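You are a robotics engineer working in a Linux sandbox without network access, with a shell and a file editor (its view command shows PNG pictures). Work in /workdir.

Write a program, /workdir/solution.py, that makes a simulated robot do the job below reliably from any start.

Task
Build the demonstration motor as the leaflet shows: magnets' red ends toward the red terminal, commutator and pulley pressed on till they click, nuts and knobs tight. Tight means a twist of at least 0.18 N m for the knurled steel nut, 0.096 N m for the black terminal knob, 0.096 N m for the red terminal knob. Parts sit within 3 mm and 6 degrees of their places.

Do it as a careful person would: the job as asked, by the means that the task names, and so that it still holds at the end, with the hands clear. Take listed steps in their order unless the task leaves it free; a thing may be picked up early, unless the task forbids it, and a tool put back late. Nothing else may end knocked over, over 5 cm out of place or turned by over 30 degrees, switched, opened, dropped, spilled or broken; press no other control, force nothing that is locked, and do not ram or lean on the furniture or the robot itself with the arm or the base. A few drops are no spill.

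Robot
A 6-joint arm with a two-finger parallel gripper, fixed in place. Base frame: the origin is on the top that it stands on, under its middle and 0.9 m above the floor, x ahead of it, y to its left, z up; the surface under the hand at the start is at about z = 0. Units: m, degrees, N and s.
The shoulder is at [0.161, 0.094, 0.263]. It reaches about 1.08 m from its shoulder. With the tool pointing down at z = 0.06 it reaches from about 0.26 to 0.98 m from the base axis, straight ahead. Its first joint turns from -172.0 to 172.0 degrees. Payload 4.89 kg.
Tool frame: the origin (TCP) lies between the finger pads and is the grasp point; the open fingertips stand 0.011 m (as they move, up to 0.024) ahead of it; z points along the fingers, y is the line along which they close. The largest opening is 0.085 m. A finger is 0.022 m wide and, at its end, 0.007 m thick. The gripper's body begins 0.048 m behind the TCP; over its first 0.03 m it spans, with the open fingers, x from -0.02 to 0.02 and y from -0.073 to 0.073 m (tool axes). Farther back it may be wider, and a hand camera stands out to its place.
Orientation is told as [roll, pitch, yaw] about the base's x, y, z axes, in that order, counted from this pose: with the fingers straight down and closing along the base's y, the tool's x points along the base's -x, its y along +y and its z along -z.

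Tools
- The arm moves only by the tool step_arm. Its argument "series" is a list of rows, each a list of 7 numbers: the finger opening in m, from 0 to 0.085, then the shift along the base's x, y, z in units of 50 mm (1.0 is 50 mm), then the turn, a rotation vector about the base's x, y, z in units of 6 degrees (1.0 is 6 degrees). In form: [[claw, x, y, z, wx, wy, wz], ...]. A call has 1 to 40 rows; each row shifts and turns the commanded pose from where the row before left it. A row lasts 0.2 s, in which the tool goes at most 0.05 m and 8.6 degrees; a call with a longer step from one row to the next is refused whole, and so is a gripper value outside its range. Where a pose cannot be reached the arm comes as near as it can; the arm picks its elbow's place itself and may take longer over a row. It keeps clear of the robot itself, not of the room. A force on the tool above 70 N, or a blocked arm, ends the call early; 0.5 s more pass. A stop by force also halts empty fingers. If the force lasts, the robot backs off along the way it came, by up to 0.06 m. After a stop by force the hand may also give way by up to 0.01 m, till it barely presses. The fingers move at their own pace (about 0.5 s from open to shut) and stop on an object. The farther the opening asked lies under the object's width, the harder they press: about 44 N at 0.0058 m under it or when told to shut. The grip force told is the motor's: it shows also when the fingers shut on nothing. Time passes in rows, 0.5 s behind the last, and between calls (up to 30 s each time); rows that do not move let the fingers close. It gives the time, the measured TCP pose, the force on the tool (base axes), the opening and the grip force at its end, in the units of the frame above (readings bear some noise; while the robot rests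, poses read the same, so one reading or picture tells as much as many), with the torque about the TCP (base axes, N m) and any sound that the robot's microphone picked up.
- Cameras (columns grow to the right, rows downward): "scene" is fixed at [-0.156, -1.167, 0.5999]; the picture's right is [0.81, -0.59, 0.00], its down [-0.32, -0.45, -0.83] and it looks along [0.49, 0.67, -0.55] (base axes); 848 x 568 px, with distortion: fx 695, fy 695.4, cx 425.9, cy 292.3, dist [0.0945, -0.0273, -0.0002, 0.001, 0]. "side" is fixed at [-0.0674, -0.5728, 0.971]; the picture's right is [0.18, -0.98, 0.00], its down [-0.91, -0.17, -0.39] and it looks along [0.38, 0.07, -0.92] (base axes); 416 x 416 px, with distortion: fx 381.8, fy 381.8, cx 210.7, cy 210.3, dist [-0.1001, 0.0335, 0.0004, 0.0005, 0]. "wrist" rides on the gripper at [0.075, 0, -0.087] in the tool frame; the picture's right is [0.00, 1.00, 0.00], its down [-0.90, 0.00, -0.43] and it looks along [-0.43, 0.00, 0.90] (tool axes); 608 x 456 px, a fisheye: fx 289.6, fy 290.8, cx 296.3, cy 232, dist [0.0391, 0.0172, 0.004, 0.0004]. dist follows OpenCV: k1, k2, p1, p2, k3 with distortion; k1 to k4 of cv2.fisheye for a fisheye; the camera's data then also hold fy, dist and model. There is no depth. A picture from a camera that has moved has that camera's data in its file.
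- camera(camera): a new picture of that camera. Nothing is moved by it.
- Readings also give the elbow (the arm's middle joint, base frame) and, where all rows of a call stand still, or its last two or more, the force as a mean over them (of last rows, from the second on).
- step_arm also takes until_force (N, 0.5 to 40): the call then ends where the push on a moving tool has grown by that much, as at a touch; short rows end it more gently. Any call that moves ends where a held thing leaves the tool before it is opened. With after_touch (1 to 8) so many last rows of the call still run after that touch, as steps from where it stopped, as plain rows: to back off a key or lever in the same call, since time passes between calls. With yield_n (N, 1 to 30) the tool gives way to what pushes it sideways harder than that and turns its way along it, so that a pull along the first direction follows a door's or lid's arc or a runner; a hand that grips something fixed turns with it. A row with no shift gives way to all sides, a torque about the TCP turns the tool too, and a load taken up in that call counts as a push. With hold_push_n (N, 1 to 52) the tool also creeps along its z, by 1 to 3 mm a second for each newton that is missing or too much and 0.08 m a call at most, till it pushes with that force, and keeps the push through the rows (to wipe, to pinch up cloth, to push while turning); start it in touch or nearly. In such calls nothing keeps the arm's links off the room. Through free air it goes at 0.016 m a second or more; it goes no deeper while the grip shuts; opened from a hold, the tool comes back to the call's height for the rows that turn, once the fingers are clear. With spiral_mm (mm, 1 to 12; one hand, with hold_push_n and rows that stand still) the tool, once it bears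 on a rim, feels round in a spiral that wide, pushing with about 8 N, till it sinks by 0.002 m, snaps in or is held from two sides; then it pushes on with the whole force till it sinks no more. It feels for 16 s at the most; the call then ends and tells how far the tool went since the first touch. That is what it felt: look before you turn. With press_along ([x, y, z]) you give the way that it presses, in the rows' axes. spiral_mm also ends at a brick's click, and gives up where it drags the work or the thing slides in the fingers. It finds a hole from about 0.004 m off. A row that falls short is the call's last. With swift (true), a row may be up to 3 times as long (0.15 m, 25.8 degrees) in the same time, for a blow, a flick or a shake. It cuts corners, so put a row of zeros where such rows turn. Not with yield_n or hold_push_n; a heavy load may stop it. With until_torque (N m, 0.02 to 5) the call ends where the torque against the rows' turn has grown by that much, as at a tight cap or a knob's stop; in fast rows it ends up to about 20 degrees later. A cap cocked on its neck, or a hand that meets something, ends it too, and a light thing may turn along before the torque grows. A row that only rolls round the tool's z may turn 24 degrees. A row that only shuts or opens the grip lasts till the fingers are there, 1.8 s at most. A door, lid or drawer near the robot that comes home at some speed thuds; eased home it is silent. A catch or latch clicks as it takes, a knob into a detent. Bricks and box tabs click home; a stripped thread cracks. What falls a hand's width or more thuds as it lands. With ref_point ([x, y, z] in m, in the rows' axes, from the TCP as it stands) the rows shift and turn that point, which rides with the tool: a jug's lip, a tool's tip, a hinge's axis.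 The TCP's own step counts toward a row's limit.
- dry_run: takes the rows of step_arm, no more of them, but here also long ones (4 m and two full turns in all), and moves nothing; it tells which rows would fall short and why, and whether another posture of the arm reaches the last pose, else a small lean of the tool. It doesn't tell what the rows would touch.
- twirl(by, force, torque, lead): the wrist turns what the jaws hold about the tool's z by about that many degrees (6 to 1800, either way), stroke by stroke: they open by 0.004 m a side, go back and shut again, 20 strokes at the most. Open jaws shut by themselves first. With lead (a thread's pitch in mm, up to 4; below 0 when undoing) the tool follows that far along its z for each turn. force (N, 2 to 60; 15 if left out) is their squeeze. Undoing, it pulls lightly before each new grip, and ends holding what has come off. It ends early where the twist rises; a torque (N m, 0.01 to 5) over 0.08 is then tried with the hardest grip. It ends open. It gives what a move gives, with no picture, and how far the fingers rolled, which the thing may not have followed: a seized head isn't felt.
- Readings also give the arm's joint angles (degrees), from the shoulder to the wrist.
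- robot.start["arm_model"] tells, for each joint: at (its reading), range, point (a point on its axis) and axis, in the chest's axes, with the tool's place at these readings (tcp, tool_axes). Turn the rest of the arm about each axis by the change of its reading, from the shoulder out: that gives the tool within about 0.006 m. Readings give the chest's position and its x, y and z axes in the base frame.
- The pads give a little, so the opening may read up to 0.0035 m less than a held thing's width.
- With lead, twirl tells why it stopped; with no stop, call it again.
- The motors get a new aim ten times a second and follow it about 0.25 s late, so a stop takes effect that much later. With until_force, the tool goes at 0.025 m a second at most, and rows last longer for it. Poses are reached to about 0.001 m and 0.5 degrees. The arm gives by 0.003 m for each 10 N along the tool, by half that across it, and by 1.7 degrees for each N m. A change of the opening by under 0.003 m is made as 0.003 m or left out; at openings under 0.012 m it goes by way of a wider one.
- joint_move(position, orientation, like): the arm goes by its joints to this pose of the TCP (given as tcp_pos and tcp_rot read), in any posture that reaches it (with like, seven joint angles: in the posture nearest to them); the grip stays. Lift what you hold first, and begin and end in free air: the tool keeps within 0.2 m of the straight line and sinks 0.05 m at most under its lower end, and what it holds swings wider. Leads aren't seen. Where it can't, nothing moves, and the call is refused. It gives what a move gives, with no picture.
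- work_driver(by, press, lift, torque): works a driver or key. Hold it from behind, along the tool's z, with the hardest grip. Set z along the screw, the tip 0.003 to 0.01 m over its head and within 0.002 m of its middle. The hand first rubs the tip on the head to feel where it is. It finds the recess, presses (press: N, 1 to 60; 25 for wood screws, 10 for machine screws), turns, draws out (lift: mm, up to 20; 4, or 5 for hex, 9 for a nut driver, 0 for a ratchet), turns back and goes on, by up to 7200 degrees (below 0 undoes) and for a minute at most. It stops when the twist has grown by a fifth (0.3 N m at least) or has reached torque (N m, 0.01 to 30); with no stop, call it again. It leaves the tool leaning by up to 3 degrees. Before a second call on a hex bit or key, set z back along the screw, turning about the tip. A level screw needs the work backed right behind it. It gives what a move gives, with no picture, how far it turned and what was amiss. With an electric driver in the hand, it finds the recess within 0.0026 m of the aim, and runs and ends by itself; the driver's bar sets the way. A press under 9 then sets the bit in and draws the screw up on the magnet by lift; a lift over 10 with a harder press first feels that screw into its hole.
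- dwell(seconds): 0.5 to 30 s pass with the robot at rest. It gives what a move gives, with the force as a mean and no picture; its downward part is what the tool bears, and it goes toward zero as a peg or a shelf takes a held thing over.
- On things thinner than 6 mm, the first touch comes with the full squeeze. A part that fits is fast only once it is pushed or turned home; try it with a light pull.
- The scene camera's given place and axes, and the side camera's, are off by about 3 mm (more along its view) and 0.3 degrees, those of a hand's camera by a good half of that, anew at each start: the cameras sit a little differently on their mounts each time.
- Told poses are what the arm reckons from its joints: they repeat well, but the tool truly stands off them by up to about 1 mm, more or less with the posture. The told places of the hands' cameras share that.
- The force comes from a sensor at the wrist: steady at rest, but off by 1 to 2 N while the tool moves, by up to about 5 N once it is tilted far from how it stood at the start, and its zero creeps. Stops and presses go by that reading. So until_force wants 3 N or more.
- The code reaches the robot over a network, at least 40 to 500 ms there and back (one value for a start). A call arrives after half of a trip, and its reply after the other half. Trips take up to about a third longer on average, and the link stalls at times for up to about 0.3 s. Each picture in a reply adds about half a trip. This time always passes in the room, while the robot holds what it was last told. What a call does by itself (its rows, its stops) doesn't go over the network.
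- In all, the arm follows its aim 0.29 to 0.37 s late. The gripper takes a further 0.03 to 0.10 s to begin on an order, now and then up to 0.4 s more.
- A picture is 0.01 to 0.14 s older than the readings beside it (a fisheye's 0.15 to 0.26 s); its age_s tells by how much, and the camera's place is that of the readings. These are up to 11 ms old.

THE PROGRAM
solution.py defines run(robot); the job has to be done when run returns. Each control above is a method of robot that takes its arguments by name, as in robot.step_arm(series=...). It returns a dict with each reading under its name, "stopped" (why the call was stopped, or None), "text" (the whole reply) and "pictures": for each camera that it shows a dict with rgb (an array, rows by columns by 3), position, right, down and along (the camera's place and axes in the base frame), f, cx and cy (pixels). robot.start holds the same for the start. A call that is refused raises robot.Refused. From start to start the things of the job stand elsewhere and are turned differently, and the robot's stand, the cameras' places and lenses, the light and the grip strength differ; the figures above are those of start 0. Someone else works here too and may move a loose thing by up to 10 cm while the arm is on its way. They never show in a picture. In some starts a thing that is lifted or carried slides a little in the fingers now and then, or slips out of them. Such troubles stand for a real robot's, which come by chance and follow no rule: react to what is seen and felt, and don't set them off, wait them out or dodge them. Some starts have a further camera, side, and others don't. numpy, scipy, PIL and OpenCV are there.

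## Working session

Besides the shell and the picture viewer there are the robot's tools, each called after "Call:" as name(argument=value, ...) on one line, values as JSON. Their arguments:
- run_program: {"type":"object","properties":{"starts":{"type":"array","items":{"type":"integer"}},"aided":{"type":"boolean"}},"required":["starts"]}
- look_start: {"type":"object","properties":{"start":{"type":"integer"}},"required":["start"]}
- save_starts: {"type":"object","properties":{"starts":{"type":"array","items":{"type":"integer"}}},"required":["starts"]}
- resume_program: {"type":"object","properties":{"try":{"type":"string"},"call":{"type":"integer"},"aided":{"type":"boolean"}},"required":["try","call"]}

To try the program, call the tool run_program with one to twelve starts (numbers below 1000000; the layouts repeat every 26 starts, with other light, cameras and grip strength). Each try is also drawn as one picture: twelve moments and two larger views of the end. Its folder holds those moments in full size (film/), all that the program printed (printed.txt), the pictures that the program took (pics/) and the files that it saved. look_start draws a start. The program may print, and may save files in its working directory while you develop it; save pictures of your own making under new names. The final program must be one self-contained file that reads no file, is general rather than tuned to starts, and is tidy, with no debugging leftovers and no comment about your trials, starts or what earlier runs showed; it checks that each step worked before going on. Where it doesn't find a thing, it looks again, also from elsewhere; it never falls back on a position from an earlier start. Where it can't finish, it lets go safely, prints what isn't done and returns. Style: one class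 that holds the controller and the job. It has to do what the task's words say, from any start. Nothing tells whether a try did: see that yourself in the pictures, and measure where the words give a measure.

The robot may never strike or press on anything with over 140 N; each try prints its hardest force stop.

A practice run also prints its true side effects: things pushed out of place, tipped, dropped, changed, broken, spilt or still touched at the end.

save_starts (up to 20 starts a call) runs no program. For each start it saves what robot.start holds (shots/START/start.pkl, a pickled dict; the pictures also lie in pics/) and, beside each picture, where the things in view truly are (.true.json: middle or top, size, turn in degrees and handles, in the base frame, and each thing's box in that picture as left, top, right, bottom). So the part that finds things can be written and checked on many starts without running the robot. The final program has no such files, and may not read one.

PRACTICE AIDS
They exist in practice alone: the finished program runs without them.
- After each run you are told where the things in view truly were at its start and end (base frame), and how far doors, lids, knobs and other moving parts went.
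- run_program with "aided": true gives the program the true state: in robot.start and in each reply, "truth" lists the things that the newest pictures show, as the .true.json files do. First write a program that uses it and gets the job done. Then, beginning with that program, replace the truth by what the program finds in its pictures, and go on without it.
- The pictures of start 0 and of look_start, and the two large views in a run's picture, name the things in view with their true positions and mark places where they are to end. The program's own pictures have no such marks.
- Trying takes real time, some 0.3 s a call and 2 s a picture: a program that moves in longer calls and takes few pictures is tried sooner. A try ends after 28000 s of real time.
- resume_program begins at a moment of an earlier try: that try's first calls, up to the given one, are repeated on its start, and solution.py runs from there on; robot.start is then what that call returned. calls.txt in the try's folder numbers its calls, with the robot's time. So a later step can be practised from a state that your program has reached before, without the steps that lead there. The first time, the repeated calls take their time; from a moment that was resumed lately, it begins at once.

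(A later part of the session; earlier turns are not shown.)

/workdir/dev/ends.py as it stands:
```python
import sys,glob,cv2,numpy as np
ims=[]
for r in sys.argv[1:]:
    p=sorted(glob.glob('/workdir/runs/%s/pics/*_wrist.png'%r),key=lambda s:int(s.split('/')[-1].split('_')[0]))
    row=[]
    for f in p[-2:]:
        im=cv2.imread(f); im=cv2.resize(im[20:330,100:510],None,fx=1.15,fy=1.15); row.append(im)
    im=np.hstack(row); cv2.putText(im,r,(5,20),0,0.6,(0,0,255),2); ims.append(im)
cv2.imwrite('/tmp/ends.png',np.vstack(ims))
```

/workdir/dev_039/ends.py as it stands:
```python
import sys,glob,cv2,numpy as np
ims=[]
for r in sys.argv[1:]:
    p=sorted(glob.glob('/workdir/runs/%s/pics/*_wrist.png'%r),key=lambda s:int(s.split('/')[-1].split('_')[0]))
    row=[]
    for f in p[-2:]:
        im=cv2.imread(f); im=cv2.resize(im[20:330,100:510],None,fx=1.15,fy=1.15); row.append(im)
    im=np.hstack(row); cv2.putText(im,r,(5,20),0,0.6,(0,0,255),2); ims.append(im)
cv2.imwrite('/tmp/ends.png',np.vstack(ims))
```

Call:
run_program(starts=[212,213,214,215])

```text
start 212: the program ran to its end; ended at 1277 s after 564 calls; force stops 0; side effects: none; picture: runs/042_start212/film.png
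truly, at the start (base frame, m): bearing cup middle [0.172, -0.428, 0.019], turned 80.0 degrees; wound rotor middle [0.349, -0.6, 0.059], turned -120.0 degrees; pole shoe middle [0.344, -0.78, 0.023], turned 44.0 degrees; bar magnet middle [0.037, -0.437, 0.008], turned -165.0 degrees; brush holder middle [0.34, -0.868, 0.043], turned 92.0 degrees; bridge pillar middle [0.393, -0.852, 0.048], turned -88.0 degrees; pole shoe middle [0.215, -0.391, 0.032], turned 98.0 degrees; bar magnet middle [0.096, -0.575, 0.008], turned -124.0 degrees; brush holder middle [0.286, -0.87, 0.043], turned 92.0 degrees; bridge pillar middle [0.395, -0.918, 0.048], turned -88.0 degrees; bearing bridge middle [0.28, -0.928, 0.022], turned -88.0 degrees; flanged bush middle [0.131, -0.689, 0.009], turned 75.0 degrees; copper commutator middle [0.391, -0.504, 0.017], turned -172.0 degrees; knurled steel nut middle [0.383, -0.704, 0.007], turned 36.0 degrees; black terminal knob middle [0.443, -0.408, 0.009], turned 91.0 degrees; knurled steel nut middle [-0.005, -0.858, 0.007], turned -26.0 degrees
truly, at the end (base frame, m): bearing cup middle [0.232, -0.675, 0.03], turned 127.0 degrees; wound rotor middle [0.232, -0.675, 0.083], turned -133.0 degrees; pole shoe middle [0.231, -0.705, 0.043], turned -90.0 degrees; bar magnet middle [0.232, -0.6, 0.046], turned -90.0 degrees; brush holder middle [0.202, -0.65, 0.054], turned 140.0 degrees; bridge pillar middle [0.284, -0.675, 0.059], turned -127.0 degrees; pole shoe middle [0.232, -0.645, 0.043], turned 90.0 degrees; bar magnet middle [0.231, -0.75, 0.046], turned -91.0 degrees; brush holder middle [0.261, -0.7, 0.054], turned -40.0 degrees; bridge pillar middle [0.18, -0.675, 0.059], turned -88.0 degrees; bearing bridge middle [0.231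, -0.675, 0.101], turned -90.0 degrees; flanged bush middle [0.232, -0.675, 0.107], turned 126.0 degrees; copper commutator middle [0.232, -0.675, 0.08], turned 100.0 degrees; knurled steel nut middle [0.283, -0.675, 0.112], turned -65.0 degrees; black terminal knob middle [0.184, -0.579, 0.037], turned 57.0 degrees; knurled steel nut middle [0.179, -0.675, 0.112], turned -52.0 degrees
  105 s  bearing cup: done
  135 s  first pole shoe: done
  167 s  second pole shoe: done
  201 s  first magnet: done
  235 s  second magnet: done
  264 s  rotor: done
  323 s  commutator: done
  355 s  first brush holder: done
  406 s  second brush holder: done
  444 s  first pillar: done
  469 s  second pillar: done
  514 s  bridge: done
  555 s  flanged bush: done
  715 s  first nut: done
  857 s  second nut: done
  903 s  pulley: done
 1079 s  red knob: done
 1261 s  black knob: done
 1277 s  the motor is built

start 213: the program ran to its end; ended at 1438 s after 684 calls; force stops 0; side effects: none; picture: runs/042_start213/film.png
truly, at the start (base frame, m): bearing cup middle [0.393, -0.589, 0.01], turned -58.0 degrees; wound rotor middle [0.397, -0.343, 0.068], turned -107.0 degrees; pole shoe middle [0.403, -0.457, 0.023], turned -85.0 degrees; bar magnet middle [0.041, -0.432, 0.008], turned 179.0 degrees; brush holder middle [0.379, -0.768, 0.043], turned 90.0 degrees; bridge pillar middle [0.432, -0.754, 0.048], turned -90.0 degrees; pole shoe middle [0.084, -0.637, 0.023], turned -104.0 degrees; bar magnet middle [0.105, -0.58, 0.008], turned -136.0 degrees; brush holder middle [0.325, -0.768, 0.043], turned 90.0 degrees; bridge pillar middle [0.432, -0.82, 0.048], turned -90.0 degrees; bearing bridge middle [0.317, -0.825, 0.022], turned -90.0 degrees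; flanged bush middle [0.432, -0.645, 0.009], turned -98.0 degrees; copper commutator middle [0.341, -0.264, 0.01], turned -30.0 degrees; knurled steel nut middle [0.053, -0.844, 0.007], turned 31.0 degrees; black terminal knob middle [0.448, -0.563, 0.009], turned 41.0 degrees; knurled steel nut middle [0.072, -0.777, 0.007], turned -77.0 degrees
truly, at the end (base frame, m): bearing cup middle [0.282, -0.575, 0.03], turned -40.0 degrees; wound rotor middle [0.282, -0.575, 0.083], turned -133.0 degrees; pole shoe middle [0.282, -0.545, 0.043], turned 89.0 degrees; bar magnet middle [0.283, -0.499, 0.046], turned -91.0 degrees; brush holder middle [0.252, -0.549, 0.054], turned 139.0 degrees; bridge pillar middle [0.334, -0.575, 0.059], turned -140.0 degrees; pole shoe middle [0.282, -0.604, 0.043], turned -91.0 degrees; bar magnet middle [0.281, -0.649, 0.046], turned -91.0 degrees; brush holder middle [0.312, -0.6, 0.054], turned -40.0 degrees; bridge pillar middle [0.23, -0.574, 0.059], turned -148.0 degrees; bearing bridge middle [0.282, -0.574, 0.101], turned -91.0 degrees; flanged bush middle [0.282, -0.574, 0.107], turned -116.0 degrees; copper commutator middle [0.282, -0.575, 0.08], turned 46.0 degrees; knurled steel nut middle [0.23, -0.574, 0.112], turned 15.0 degrees; black terminal knob middle [0.235, -0.478, 0.037], turned -6.0 degrees; knurled steel nut middle [0.334, -0.575, 0.112], turned -90.0 degrees
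   93 s  taking the bearing cup: the fingers didn't close on it as they should
  140 s  bearing cup: done
  167 s  first pole shoe: done
  205 s  second pole shoe: done
  229 s  first magnet: done
  254 s  second magnet: done
  283 s  rotor: done
  295 s  moving the commutator to where it can be taken better
  330 s  moving the commutator to where it can be taken better
  367 s  moving the commutator to where it can be taken better
  400 s  moving the commutator to where it can be taken better
  417 s  the commutator slipped out of the fingers
  496 s  commutator: done
  509 s  the brush holder slipped out of the fingers
  554 s  first brush holder: done
  584 s  second brush holder: done
  614 s  first pillar: done
  655 s  second pillar: done
  689 s  bridge: done
  728 s  flanged bush: done
  859 s  first nut: done
 1007 s  second nut: done
 1083 s  pulley: done
 1262 s  red knob: done
 1421 s  black knob: done
 1438 s  the motor is built

start 214: the program ran to its end; ended at 1272 s after 570 calls; force stops 0; side effects: none; picture: runs/042_start214/film.png
truly, at the start (base frame, m): bearing cup middle [0.508, -0.341, 0.01], turned -78.0 degrees; wound rotor middle [0.742, -0.243, 0.059], turned 31.0 degrees; pole shoe middle [0.455, -0.076, 0.023], turned 4.0 degrees; bar magnet middle [0.511, -0.405, 0.008], turned -144.0 degrees; brush holder middle [0.837, -0.378, 0.043], turned 138.0 degrees; bridge pillar middle [0.862, -0.33, 0.048], turned -42.0 degrees; pole shoe middle [0.562, -0.121, 0.032], turned 130.0 degrees; bar magnet middle [0.42, -0.194, 0.017], turned -91.0 degrees; brush holder middle [0.801, -0.418, 0.043], turned 138.0 degrees; bridge pillar middle [0.911, -0.374, 0.048], turned -42.0 degrees; bearing bridge middle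 [0.837, -0.463, 0.022], turned -42.0 degrees; flanged bush middle [0.571, -0.427, 0.009], turned -133.0 degrees; copper commutator middle [0.709, -0.183, 0.008], turned 54.0 degrees; knurled steel nut middle [0.863, -0.57, 0.007], turned 152.0 degrees; black terminal knob middle [0.35, -0.38, 0.009], turned -86.0 degrees; knurled steel nut middle [1.002, -0.362, 0.007], turned -19.0 degrees
truly, at the end (base frame, m): bearing cup middle [0.641, -0.313, 0.03], turned -36.0 degrees; wound rotor middle [0.64, -0.313, 0.083], turned 15.0 degrees; pole shoe middle [0.662, -0.334, 0.043], turned -45.0 degrees; bar magnet middle [0.694, -0.366, 0.046], turned -45.0 degrees; brush holder middle [0.602, -0.316, 0.054], turned -175.0 degrees; bridge pillar middle [0.677, -0.276, 0.059], turned -84.0 degrees; pole shoe middle [0.619, -0.292, 0.043], turned 135.0 degrees; bar magnet middle [0.588, -0.26, 0.046], turned -45.0 degrees; brush holder middle [0.679, -0.31, 0.054], turned 5.0 degrees; bridge pillar middle [0.603, -0.35, 0.059], turned -96.0 degrees; bearing bridge middle [0.64, -0.313, 0.101], turned -45.0 degrees; flanged bush middle [0.64, -0.313, 0.107], turned -117.0 degrees; copper commutator middle [0.64, -0.313, 0.08], turned 63.0 degrees; knurled steel nut middle [0.678, -0.277, 0.112], turned 128.0 degrees; black terminal knob middle [0.539, -0.279, 0.037], turned -176.0 degrees; knurled steel nut middle [0.604, -0.35, 0.112], turned -129.0 degrees
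  102 s  bearing cup: done
  132 s  first pole shoe: done
  167 s  second pole shoe: done
  197 s  first magnet: done
  221 s  second magnet: done
  252 s  rotor: done
  337 s  commutator: done
  369 s  first brush holder: done
  401 s  second brush holder: done
  431 s  first pillar: done
  459 s  second pillar: done
  493 s  bridge: done
  535 s  flanged bush: done
  673 s  first nut: done
  673 s  moving the knurled nut to where it can be taken better
  842 s  second nut: done
  889 s  pulley: done
 1064 s  red knob: done
 1255 s  black knob: done
 1272 s  the motor is built

start 215: the program ran to its end; ended at 1433 s after 610 calls; force stops 0; side effects: none; picture: runs/042_start215/film.png
truly, at the start (base frame, m): bearing cup middle [0.348, -0.591, 0.01], turned 160.0 degrees; wound rotor middle [0.289, -0.319, 0.068], turned 23.0 degrees; pole shoe middle [0.22, -0.263, 0.018], turned 89.0 degrees; bar magnet middle [0.351, -0.51, 0.008], turned -89.0 degrees; brush holder middle [0.337, -0.777, 0.043], turned 86.0 degrees; bridge pillar middle [0.39, -0.767, 0.048], turned -94.0 degrees; pole shoe middle [0.186, -0.442, 0.019], turned 91.0 degrees; bar magnet middle [-0.004, -0.514, 0.008], turned -155.0 degrees; brush holder middle [0.283, -0.774, 0.043], turned 86.0 degrees; bridge pillar middle [0.386, -0.833, 0.048], turned -94.0 degrees; bearing bridge middle [0.271, -0.83, 0.022], turned -94.0 degrees; flanged bush middle [0.048, -0.61, 0.009], turned 146.0 degrees; copper commutator middle [0.111, -0.469, 0.008], turned -38.0 degrees; knurled steel nut middle [0.04, -0.84, 0.007], turned 78.0 degrees; black terminal knob middle [0.099, -0.626, 0.009], turned 172.0 degrees; knurled steel nut middle [0.272, -0.923, 0.007],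 turned 84.0 degrees
truly, at the end (base frame, m): bearing cup middle [0.231, -0.574, 0.03], turned 177.0 degrees; wound rotor middle [0.231, -0.574, 0.083], turned 12.0 degrees; pole shoe middle [0.231, -0.544, 0.043], turned 90.0 degrees; bar magnet middle [0.231, -0.649, 0.046], turned -90.0 degrees; brush holder middle [0.202, -0.548, 0.054], turned 140.0 degrees; bridge pillar middle [0.284, -0.574, 0.059], turned -139.0 degrees; pole shoe middle [0.231, -0.604, 0.043], turned -90.0 degrees; bar magnet middle [0.232, -0.499, 0.046], turned -91.0 degrees; brush holder middle [0.261, -0.599, 0.054], turned -40.0 degrees; bridge pillar middle [0.179, -0.574, 0.059], turned -136.0 degrees; bearing bridge middle [0.232, -0.574, 0.101], turned -90.0 degrees; flanged bush middle [0.231, -0.574, 0.107], turned 162.0 degrees; copper commutator middle [0.231, -0.574, 0.08], turned 57.0 degrees; knurled steel nut middle [0.283, -0.574, 0.112], turned 57.0 degrees; black terminal knob middle [0.184, -0.478, 0.037], turned -178.0 degrees; knurled steel nut middle [0.179, -0.574, 0.112], turned 37.0 degrees
  115 s  bearing cup: done
  145 s  moving the pole shoe to where it can be taken better
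  212 s  first pole shoe: done
  212 s  moving the pole shoe to where it can be taken better
  293 s  second pole shoe: done
  322 s  first magnet: done
  368 s  second magnet: done
  400 s  rotor: done
  478 s  commutator: done
  512 s  first brush holder: done
  546 s  second brush holder: done
  580 s  first pillar: done
  609 s  second pillar: done
  656 s  bridge: done
  698 s  flanged bush: done
  838 s  first nut: done
  995 s  second nut: done
 1046 s  pulley: done
 1234 s  red knob: done
 1414 s  black knob: done
 1433 s  the motor is built
```

```bash
cd /workdir/dev; python3 ends.py 042_start212 042_start213 042_start214 042_start215
```

```text
(no output)
```

View /tmp/ends.png

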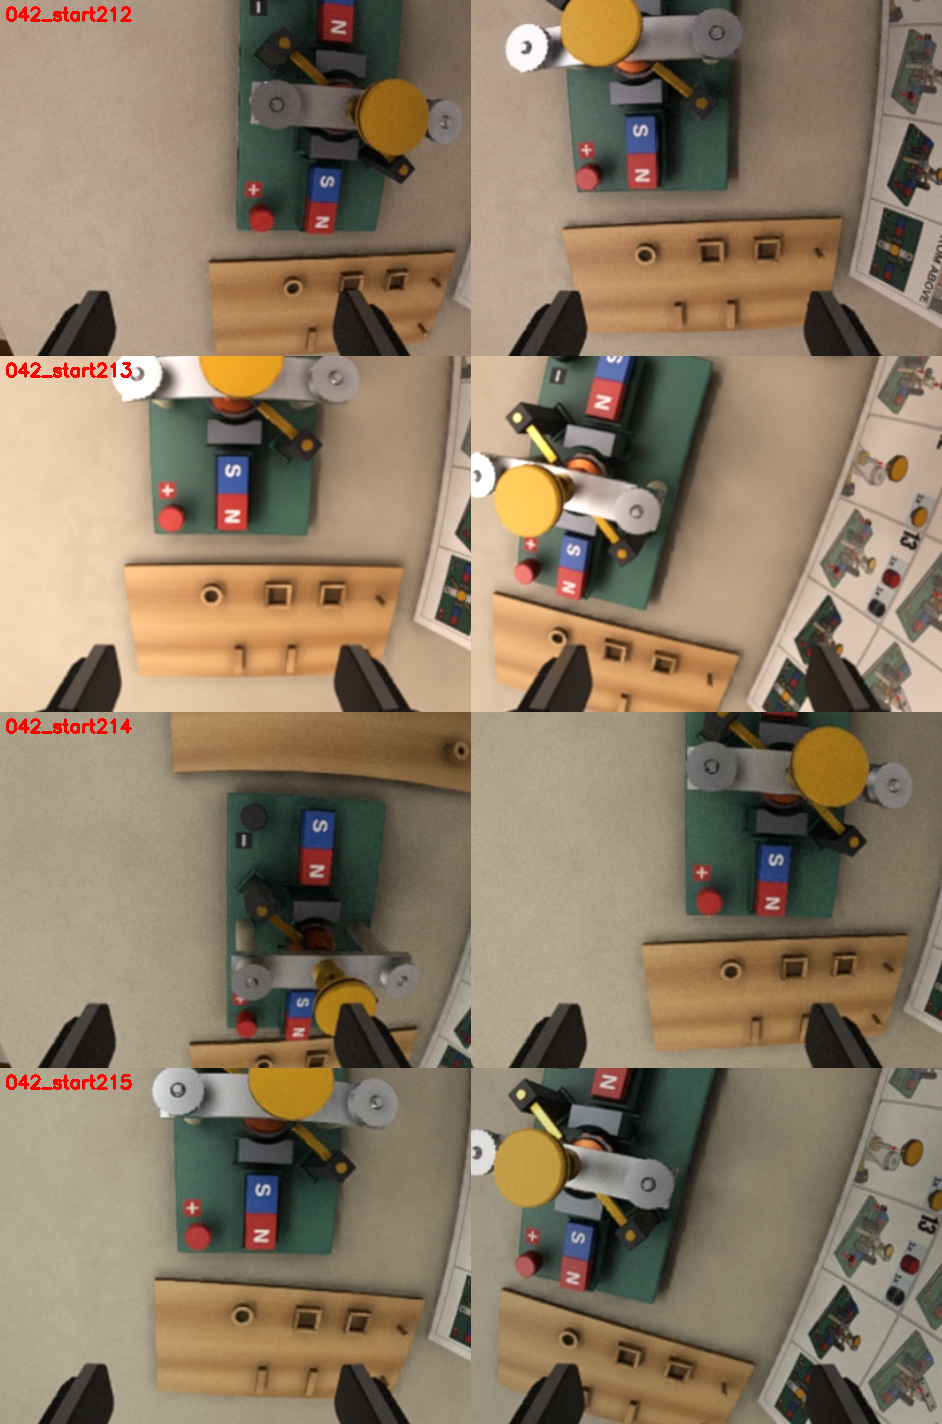

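Call:
run_program(starts=[216,217,218,219])

```text
start 216: the program ran to its end; ended at 1416 s after 601 calls; force stops 0; side effects: none; picture: runs/043_start216/film.png
truly, at the start (base frame, m): bearing cup middle [0.51, -0.385, 0.01], turned 82.0 degrees; wound rotor middle [0.489, -0.119, 0.068], turned 22.0 degrees; pole shoe middle [0.447, -0.391, 0.023], turned -130.0 degrees; bar magnet middle [0.688, -0.153, 0.008], turned -36.0 degrees; brush holder middle [0.829, -0.378, 0.043], turned 135.0 degrees; bridge pillar middle [0.856, -0.33, 0.048], turned -45.0 degrees; pole shoe middle [0.46, -0.259, 0.032], turned -58.0 degrees; bar magnet middle [0.603, 0.093, 0.008], turned 92.0 degrees; brush holder middle [0.791, -0.416, 0.043], turned 135.0 degrees; bridge pillar middle [0.903, -0.377, 0.048], turned -45.0 degrees; bearing bridge middle [0.826, -0.462, 0.022], turned -45.0 degrees; flanged bush middle [0.868, -0.592, 0.009], turned 118.0 degrees; copper commutator middle [0.559, -0.473, 0.008], turned 144.0 degrees; knurled steel nut middle [0.659, -0.483, 0.016], turned -157.0 degrees; black terminal knob middle [0.555, 0.053, 0.009], turned -80.0 degrees; knurled steel nut middle [0.811, -0.604, 0.007], turned 35.0 degrees
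truly, at the end (base frame, m): bearing cup middle [0.641, -0.313, 0.03], turned 129.0 degrees; wound rotor middle [0.641, -0.313, 0.083], turned 9.0 degrees; pole shoe middle [0.62, -0.291, 0.043], turned 135.0 degrees; bar magnet middle [0.694, -0.366, 0.046], turned -45.0 degrees; brush holder middle [0.602, -0.316, 0.054], turned -175.0 degrees; bridge pillar middle [0.678, -0.276, 0.059], turned -89.0 degrees; pole shoe middle [0.662, -0.334, 0.043], turned -45.0 degrees; bar magnet middle [0.589, -0.259, 0.046], turned -45.0 degrees; brush holder middle [0.68, -0.31, 0.054], turned 5.0 degrees; bridge pillar middle [0.604, -0.349, 0.059], turned -89.0 degrees; bearing bridge middle [0.641, -0.312, 0.101], turned -45.0 degrees; flanged bush middle [0.641, -0.313, 0.107], turned 94.0 degrees; copper commutator middle [0.641, -0.313, 0.08], turned -171.0 degrees; knurled steel nut middle [0.678, -0.276, 0.112], turned -174.0 degrees; black terminal knob middle [0.539, -0.278, 0.037], turned -167.0 degrees; knurled steel nut middle [0.604, -0.349, 0.112], turned 12.0 degrees
  136 s  bearing cup: done
  166 s  first pole shoe: done
  194 s  second pole shoe: done
  221 s  first magnet: done
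  268 s  second magnet: done
  298 s  rotor: done
  376 s  commutator: done
  408 s  first brush holder: done
  440 s  second brush holder: done
  501 s  first pillar: done
  548 s  second pillar: done
  583 s  bridge: done
  583 s  moving the flanged bush to where it can be taken better
  599 s  taking the flanged bush: the fingers didn't close on it as they should
  653 s  flanged bush: done
  816 s  first nut: done
  985 s  second nut: done
 1031 s  pulley: done
 1231 s  red knob: done
 1398 s  black knob: done
 1416 s  the motor is built

start 217: the program ran to its end; ended at 1405 s after 594 calls; force stops 0; side effects: none; picture: runs/043_start217/film.png
truly, at the start (base frame, m): bearing cup middle [0.167, -0.615, 0.01], turned -63.0 degrees; wound rotor middle [0.07, -0.595, 0.059], turned -89.0 degrees; pole shoe middle [0.561, -0.349, 0.023], turned -33.0 degrees; bar magnet middle [0.285, -0.355, 0.017], turned 17.0 degrees; brush holder middle [0.373, -0.844, 0.043], turned 91.0 degrees; bridge pillar middle [0.426, -0.828, 0.048], turned -89.0 degrees; pole shoe middle [0.399, -0.683, 0.023], turned -141.0 degrees; bar magnet middle [0.144, -0.563, 0.008], turned 6.0 degrees; brush holder middle [0.319, -0.845, 0.043], turned 91.0 degrees; bridge pillar middle [0.427, -0.894, 0.048], turned -89.0 degrees; bearing bridge middle [0.313, -0.902, 0.022], turned -89.0 degrees; flanged bush middle [0.121, -0.633, 0.009], turned -9.0 degrees; copper commutator middle [0.473, -0.357, 0.008], turned -152.0 degrees; knurled steel nut middle [0.006, -0.745, 0.007], turned 82.0 degrees; black terminal knob middle [0.504, -0.317, 0.009], turned 99.0 degrees; knurled steel nut middle [0.084, -0.847, 0.007], turned 14.0 degrees
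truly, at the end (base frame, m): bearing cup middle [0.282, -0.625, 0.03], turned -48.0 degrees; wound rotor middle [0.282, -0.625, 0.083], turned -63.0 degrees; pole shoe middle [0.282, -0.594, 0.043], turned 90.0 degrees; bar magnet middle [0.281, -0.699, 0.046], turned -90.0 degrees; brush holder middle [0.251, -0.599, 0.054], turned 140.0 degrees; bridge pillar middle [0.333, -0.625, 0.059], turned -130.0 degrees; pole shoe middle [0.281, -0.654, 0.043], turned -90.0 degrees; bar magnet middle [0.282, -0.549, 0.046], turned -90.0 degrees; brush holder middle [0.311, -0.65, 0.054], turned -40.0 degrees; bridge pillar middle [0.23, -0.624, 0.059], turned -91.0 degrees; bearing bridge middle [0.282, -0.625, 0.101], turned 90.0 degrees; flanged bush middle [0.282, -0.625, 0.107], turned 27.0 degrees; copper commutator middle [0.282, -0.625, 0.08], turned 143.0 degrees; knurled steel nut middle [0.229, -0.624, 0.112], turned 61.0 degrees; black terminal knob middle [0.234, -0.528, 0.037], turned 60.0 degrees; knurled steel nut middle [0.333, -0.625, 0.112], turned -11.0 degrees
  116 s  bearing cup: done
  147 s  first pole shoe: done
  188 s  second pole shoe: done
  216 s  first magnet: done
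  244 s  second magnet: done
  278 s  rotor: done
  343 s  commutator: done
  378 s  first brush holder: done
  422 s  second brush holder: done
  453 s  first pillar: done
  493 s  second pillar: done
  533 s  bridge: done
  578 s  flanged bush: done
  723 s  first nut: done
  865 s  second nut: done
  882 s  moving the pulley to where it can be taken better
  900 s  the pulley slipped out of the fingers
  928 s  moving the pulley to where it can be taken better
 1017 s  pulley: done
 1218 s  red knob: done
 1386 s  black knob: done
 1405 s  the motor is built

start 218: the program ran to its end; ended at 1213 s after 565 calls; force stops 0; side effects: none; picture: runs/043_start218/film.png
truly, at the start (base frame, m): bearing cup middle [0.435, -0.258, 0.01], turned 14.0 degrees; wound rotor middle [0.489, -0.013, 0.068], turned -84.0 degrees; pole shoe middle [0.482, 0.15, 0.023], turned 118.0 degrees; bar magnet middle [0.356, -0.015, 0.017], turned -107.0 degrees; brush holder middle [0.786, -0.232, 0.043], turned 135.0 degrees; bridge pillar middle [0.814, -0.184, 0.048], turned -45.0 degrees; pole shoe middle [0.627, -0.051, 0.023], turned -49.0 degrees; bar magnet middle [0.385, -0.096, 0.017], turned 114.0 degrees; brush holder middle [0.748, -0.27, 0.043], turned 135.0 degrees; bridge pillar middle [0.86, -0.231, 0.048], turned -45.0 degrees; bearing bridge middle [0.783, -0.316, 0.022], turned -45.0 degrees; flanged bush middle [0.48, -0.42, 0.009], turned -50.0 degrees; copper commutator middle [0.52, -0.285, 0.008], turned 123.0 degrees; knurled steel nut middle [0.365, -0.249, 0.007], turned -135.0 degrees; black terminal knob middle [0.612, 0.036, 0.009], turned -66.0 degrees; knurled steel nut middle [0.691, -0.065, 0.007], turned 23.0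 degrees
truly, at the end (base frame, m): bearing cup middle [0.569, -0.172, 0.03], turned 70.0 degrees; wound rotor middle [0.57, -0.172, 0.083], turned -101.0 degrees; pole shoe middle [0.548, -0.151, 0.043], turned 134.0 degrees; bar magnet middle [0.517, -0.118, 0.046], turned -45.0 degrees; brush holder middle [0.53, -0.175, 0.054], turned -175.0 degrees; bridge pillar middle [0.532, -0.208, 0.059], turned -109.0 degrees; pole shoe middle [0.59, -0.193, 0.043], turned -45.0 degrees; bar magnet middle [0.622, -0.225, 0.046], turned -45.0 degrees; brush holder middle [0.608, -0.168, 0.054], turned 5.0 degrees; bridge pillar middle [0.606, -0.135, 0.059], turned -94.0 degrees; bearing bridge middle [0.569, -0.172, 0.101], turned -46.0 degrees; flanged bush middle [0.57, -0.172, 0.107], turned -27.0 degrees; copper commutator middle [0.57, -0.172, 0.08], turned 75.0 degrees; knurled steel nut middle [0.607, -0.135, 0.112], turned -131.0 degrees; black terminal knob middle [0.468, -0.137, 0.037], turned -159.0 degrees; knurled steel nut middle [0.532, -0.208, 0.112], turned -24.0 degrees
   90 s  taking the bearing cup: the fingers didn't close on it as they should
  137 s  bearing cup: done
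  165 s  first pole shoe: done
  190 s  second pole shoe: done
  220 s  first magnet: done
  242 s  second magnet: done
  269 s  rotor: done
  324 s  commutator: done
  374 s  first brush holder: done
  411 s  second brush holder: done
  443 s  first pillar: done
  470 s  second pillar: done
  502 s  bridge: done
  539 s  flanged bush: done
  679 s  first nut: done
  826 s  second nut: done
  868 s  pulley: done
 1041 s  red knob: done
 1197 s  black knob: done
 1213 s  the motor is built

start 219: the program ran to its end; ended at 1335 s after 531 calls; force stops 0; side effects: none; picture: runs/043_start219/film.png
truly, at the start (base frame, m): bearing cup middle [0.508, 0.209, 0.01], turned -83.0 degrees; wound rotor middle [0.585, 0.18, 0.059], turned 84.0 degrees; pole shoe middle [0.484, -0.271, 0.023], turned 93.0 degrees; bar magnet middle [0.432, -0.076, 0.017], turned -58.0 degrees; brush holder middle [0.816, -0.278, 0.043], turned 134.0 degrees; bridge pillar middle [0.845, -0.231, 0.048], turned -46.0 degrees; pole shoe middle [0.576, -0.329, 0.023], turned -50.0 degrees; bar magnet middle [0.734, -0.164, 0.008], turned -43.0 degrees; brush holder middle [0.777, -0.315, 0.043], turned 134.0 degrees; bridge pillar middle [0.89, -0.279, 0.048], turned -46.0 degrees; bearing bridge middle [0.811, -0.362, 0.022], turned -46.0 degrees; flanged bush middle [0.529, -0.439, 0.009], turned 11.0 degrees; copper commutator middle [0.331, -0.314, 0.008], turned -70.0 degrees; knurled steel nut middle [0.682, -0.504, 0.007], turned 9.0 degrees; black terminal knob middle [0.654, -0.037, 0.009], turned -131.0 degrees; knurled steel nut middle [0.967, -0.262, 0.007], turned 168.0 degrees
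truly, at the end (base frame, m): bearing cup middle [0.605, -0.207, 0.03], turned -100.0 degrees; wound rotor middle [0.605, -0.207, 0.083], turned 39.0 degrees; pole shoe middle [0.584, -0.186, 0.043], turned 135.0 degrees; bar magnet middle [0.553, -0.154, 0.046], turned -45.0 degrees; brush holder middle [0.566, -0.21, 0.054], turned -175.0 degrees; bridge pillar middle [0.642, -0.17, 0.059], turned -95.0 degrees; pole shoe middle [0.626, -0.228, 0.043], turned -45.0 degrees; bar magnet middle [0.658, -0.26, 0.046], turned -45.0 degrees; brush holder middle [0.645, -0.204, 0.054], turned 5.0 degrees; bridge pillar middle [0.568, -0.244, 0.059], turned -95.0 degrees; bearing bridge middle [0.605, -0.207, 0.101], turned -45.0 degrees; flanged bush middle [0.605, -0.207, 0.107], turned 34.0 degrees; copper commutator middle [0.605, -0.207, 0.08], turned -14.0 degrees; knurled steel nut middle [0.642, -0.17, 0.112], turned 0.0 degrees; black terminal knob middle [0.504, -0.173, 0.037], turned 112.0 degrees; knurled steel nut middle [0.569, -0.244, 0.112], turned 103.0 degrees
  124 s  bearing cup: done
  156 s  first pole shoe: done
  188 s  second pole shoe: done
  217 s  first magnet: done
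  244 s  second magnet: done
  281 s  rotor: done
  348 s  commutator: done
  385 s  first brush holder: done
  421 s  second brush holder: done
  457 s  first pillar: done
  489 s  second pillar: done
  529 s  bridge: done
  566 s  flanged bush: done
  712 s  first nut: done
  880 s  second nut: done
  932 s  pulley: done
 1127 s  red knob: done
 1315 s  black knob: done
 1335 s  the motor is built
```

```bash
cd /workdir; md5sum solution.py dev_039/final_042.py runs/043_start219/solution.py; grep -n "open(\|pickle\|truth\|TODO\|debug" solution.py; grep -n "#" solution.py | cut -c1-110; cd dev; python3 ends.py 043_start216 043_start217 043_start218 043_start219
```

```text
19adbadb9ca89cd45abebe26adf94b6c  solution.py
19adbadb9ca89cd45abebe26adf94b6c  dev_039/final_042.py
19adbadb9ca89cd45abebe26adf94b6c  runs/043_start219/solution.py
24:# ---------------------------------------------------------------- poses
98:# ---------------------------------------------------------------- shapes (drawn in mm)
261:# ---------------------------------------------------------------- the kit and the bench (mm)
428:# ---------------------------------------------------------------- the hand
460:# ---------------------------------------------------------------- pictures
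465:# For each paint, blobs of (share, three mean tones, their three spreads) once the picture is balanced.
767:# ---------------------------------------------------------------- the arm
867:# ---------------------------------------------------------------- free space
999:# ---------------------------------------------------------------- finding things
1367:# ---------------------------------------------------------------- the leaflet's steps
1419:# ---------------------------------------------------------------- the controller and the job
1450:    # ------------------------------------------------------------ the job
1549:    # ------------------------------------------------------------ looking
1751:    # ------------------------------------------------------------ planning
1877:    # ------------------------------------------------------------ handling
2148:    # ------------------------------------------------------------ moving
```

View /tmp/ends.png

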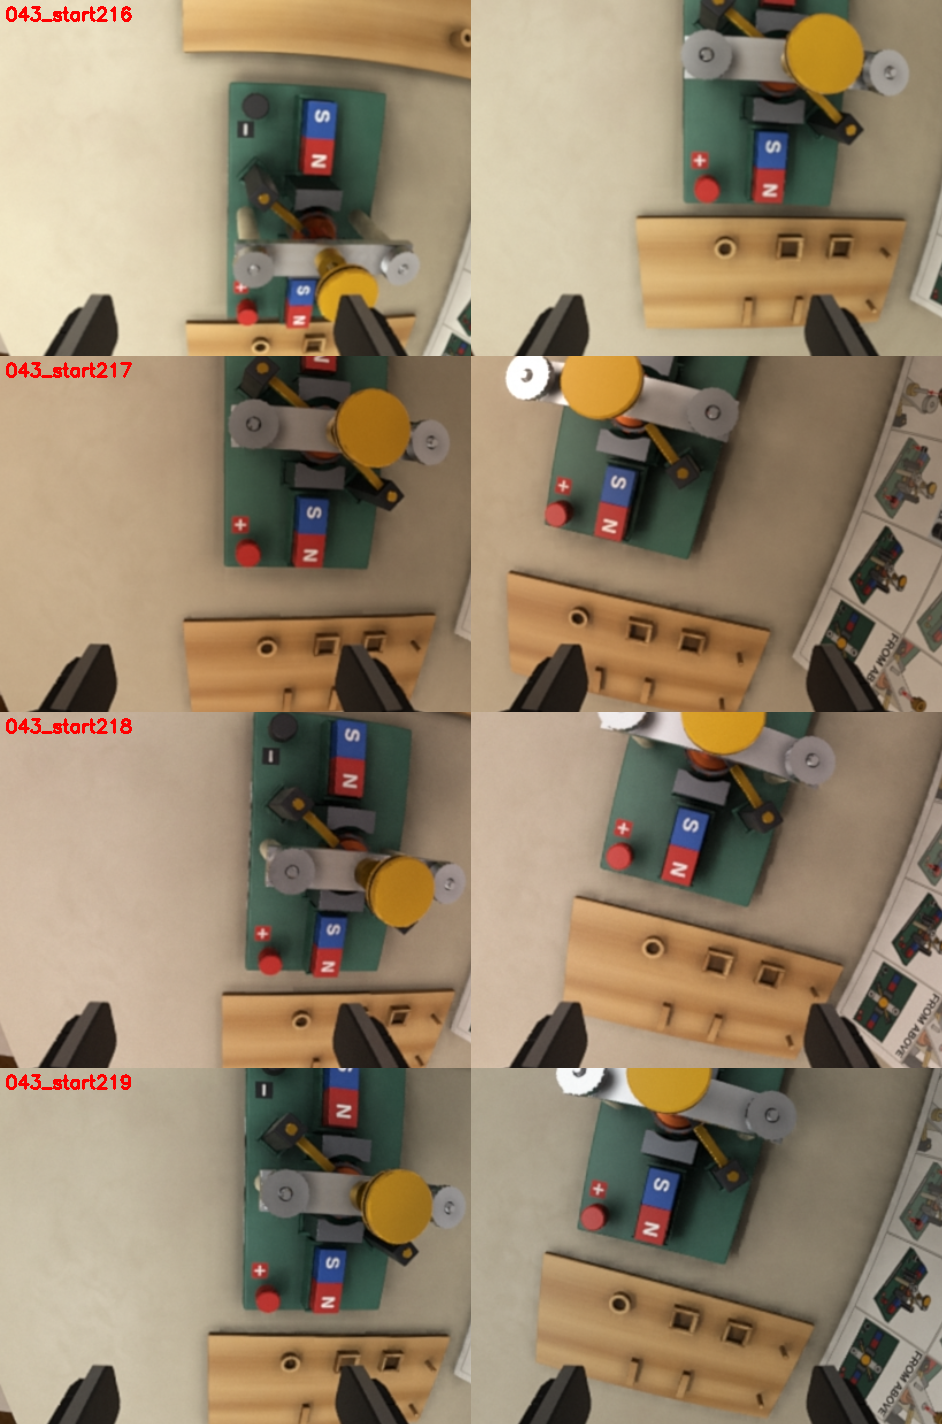

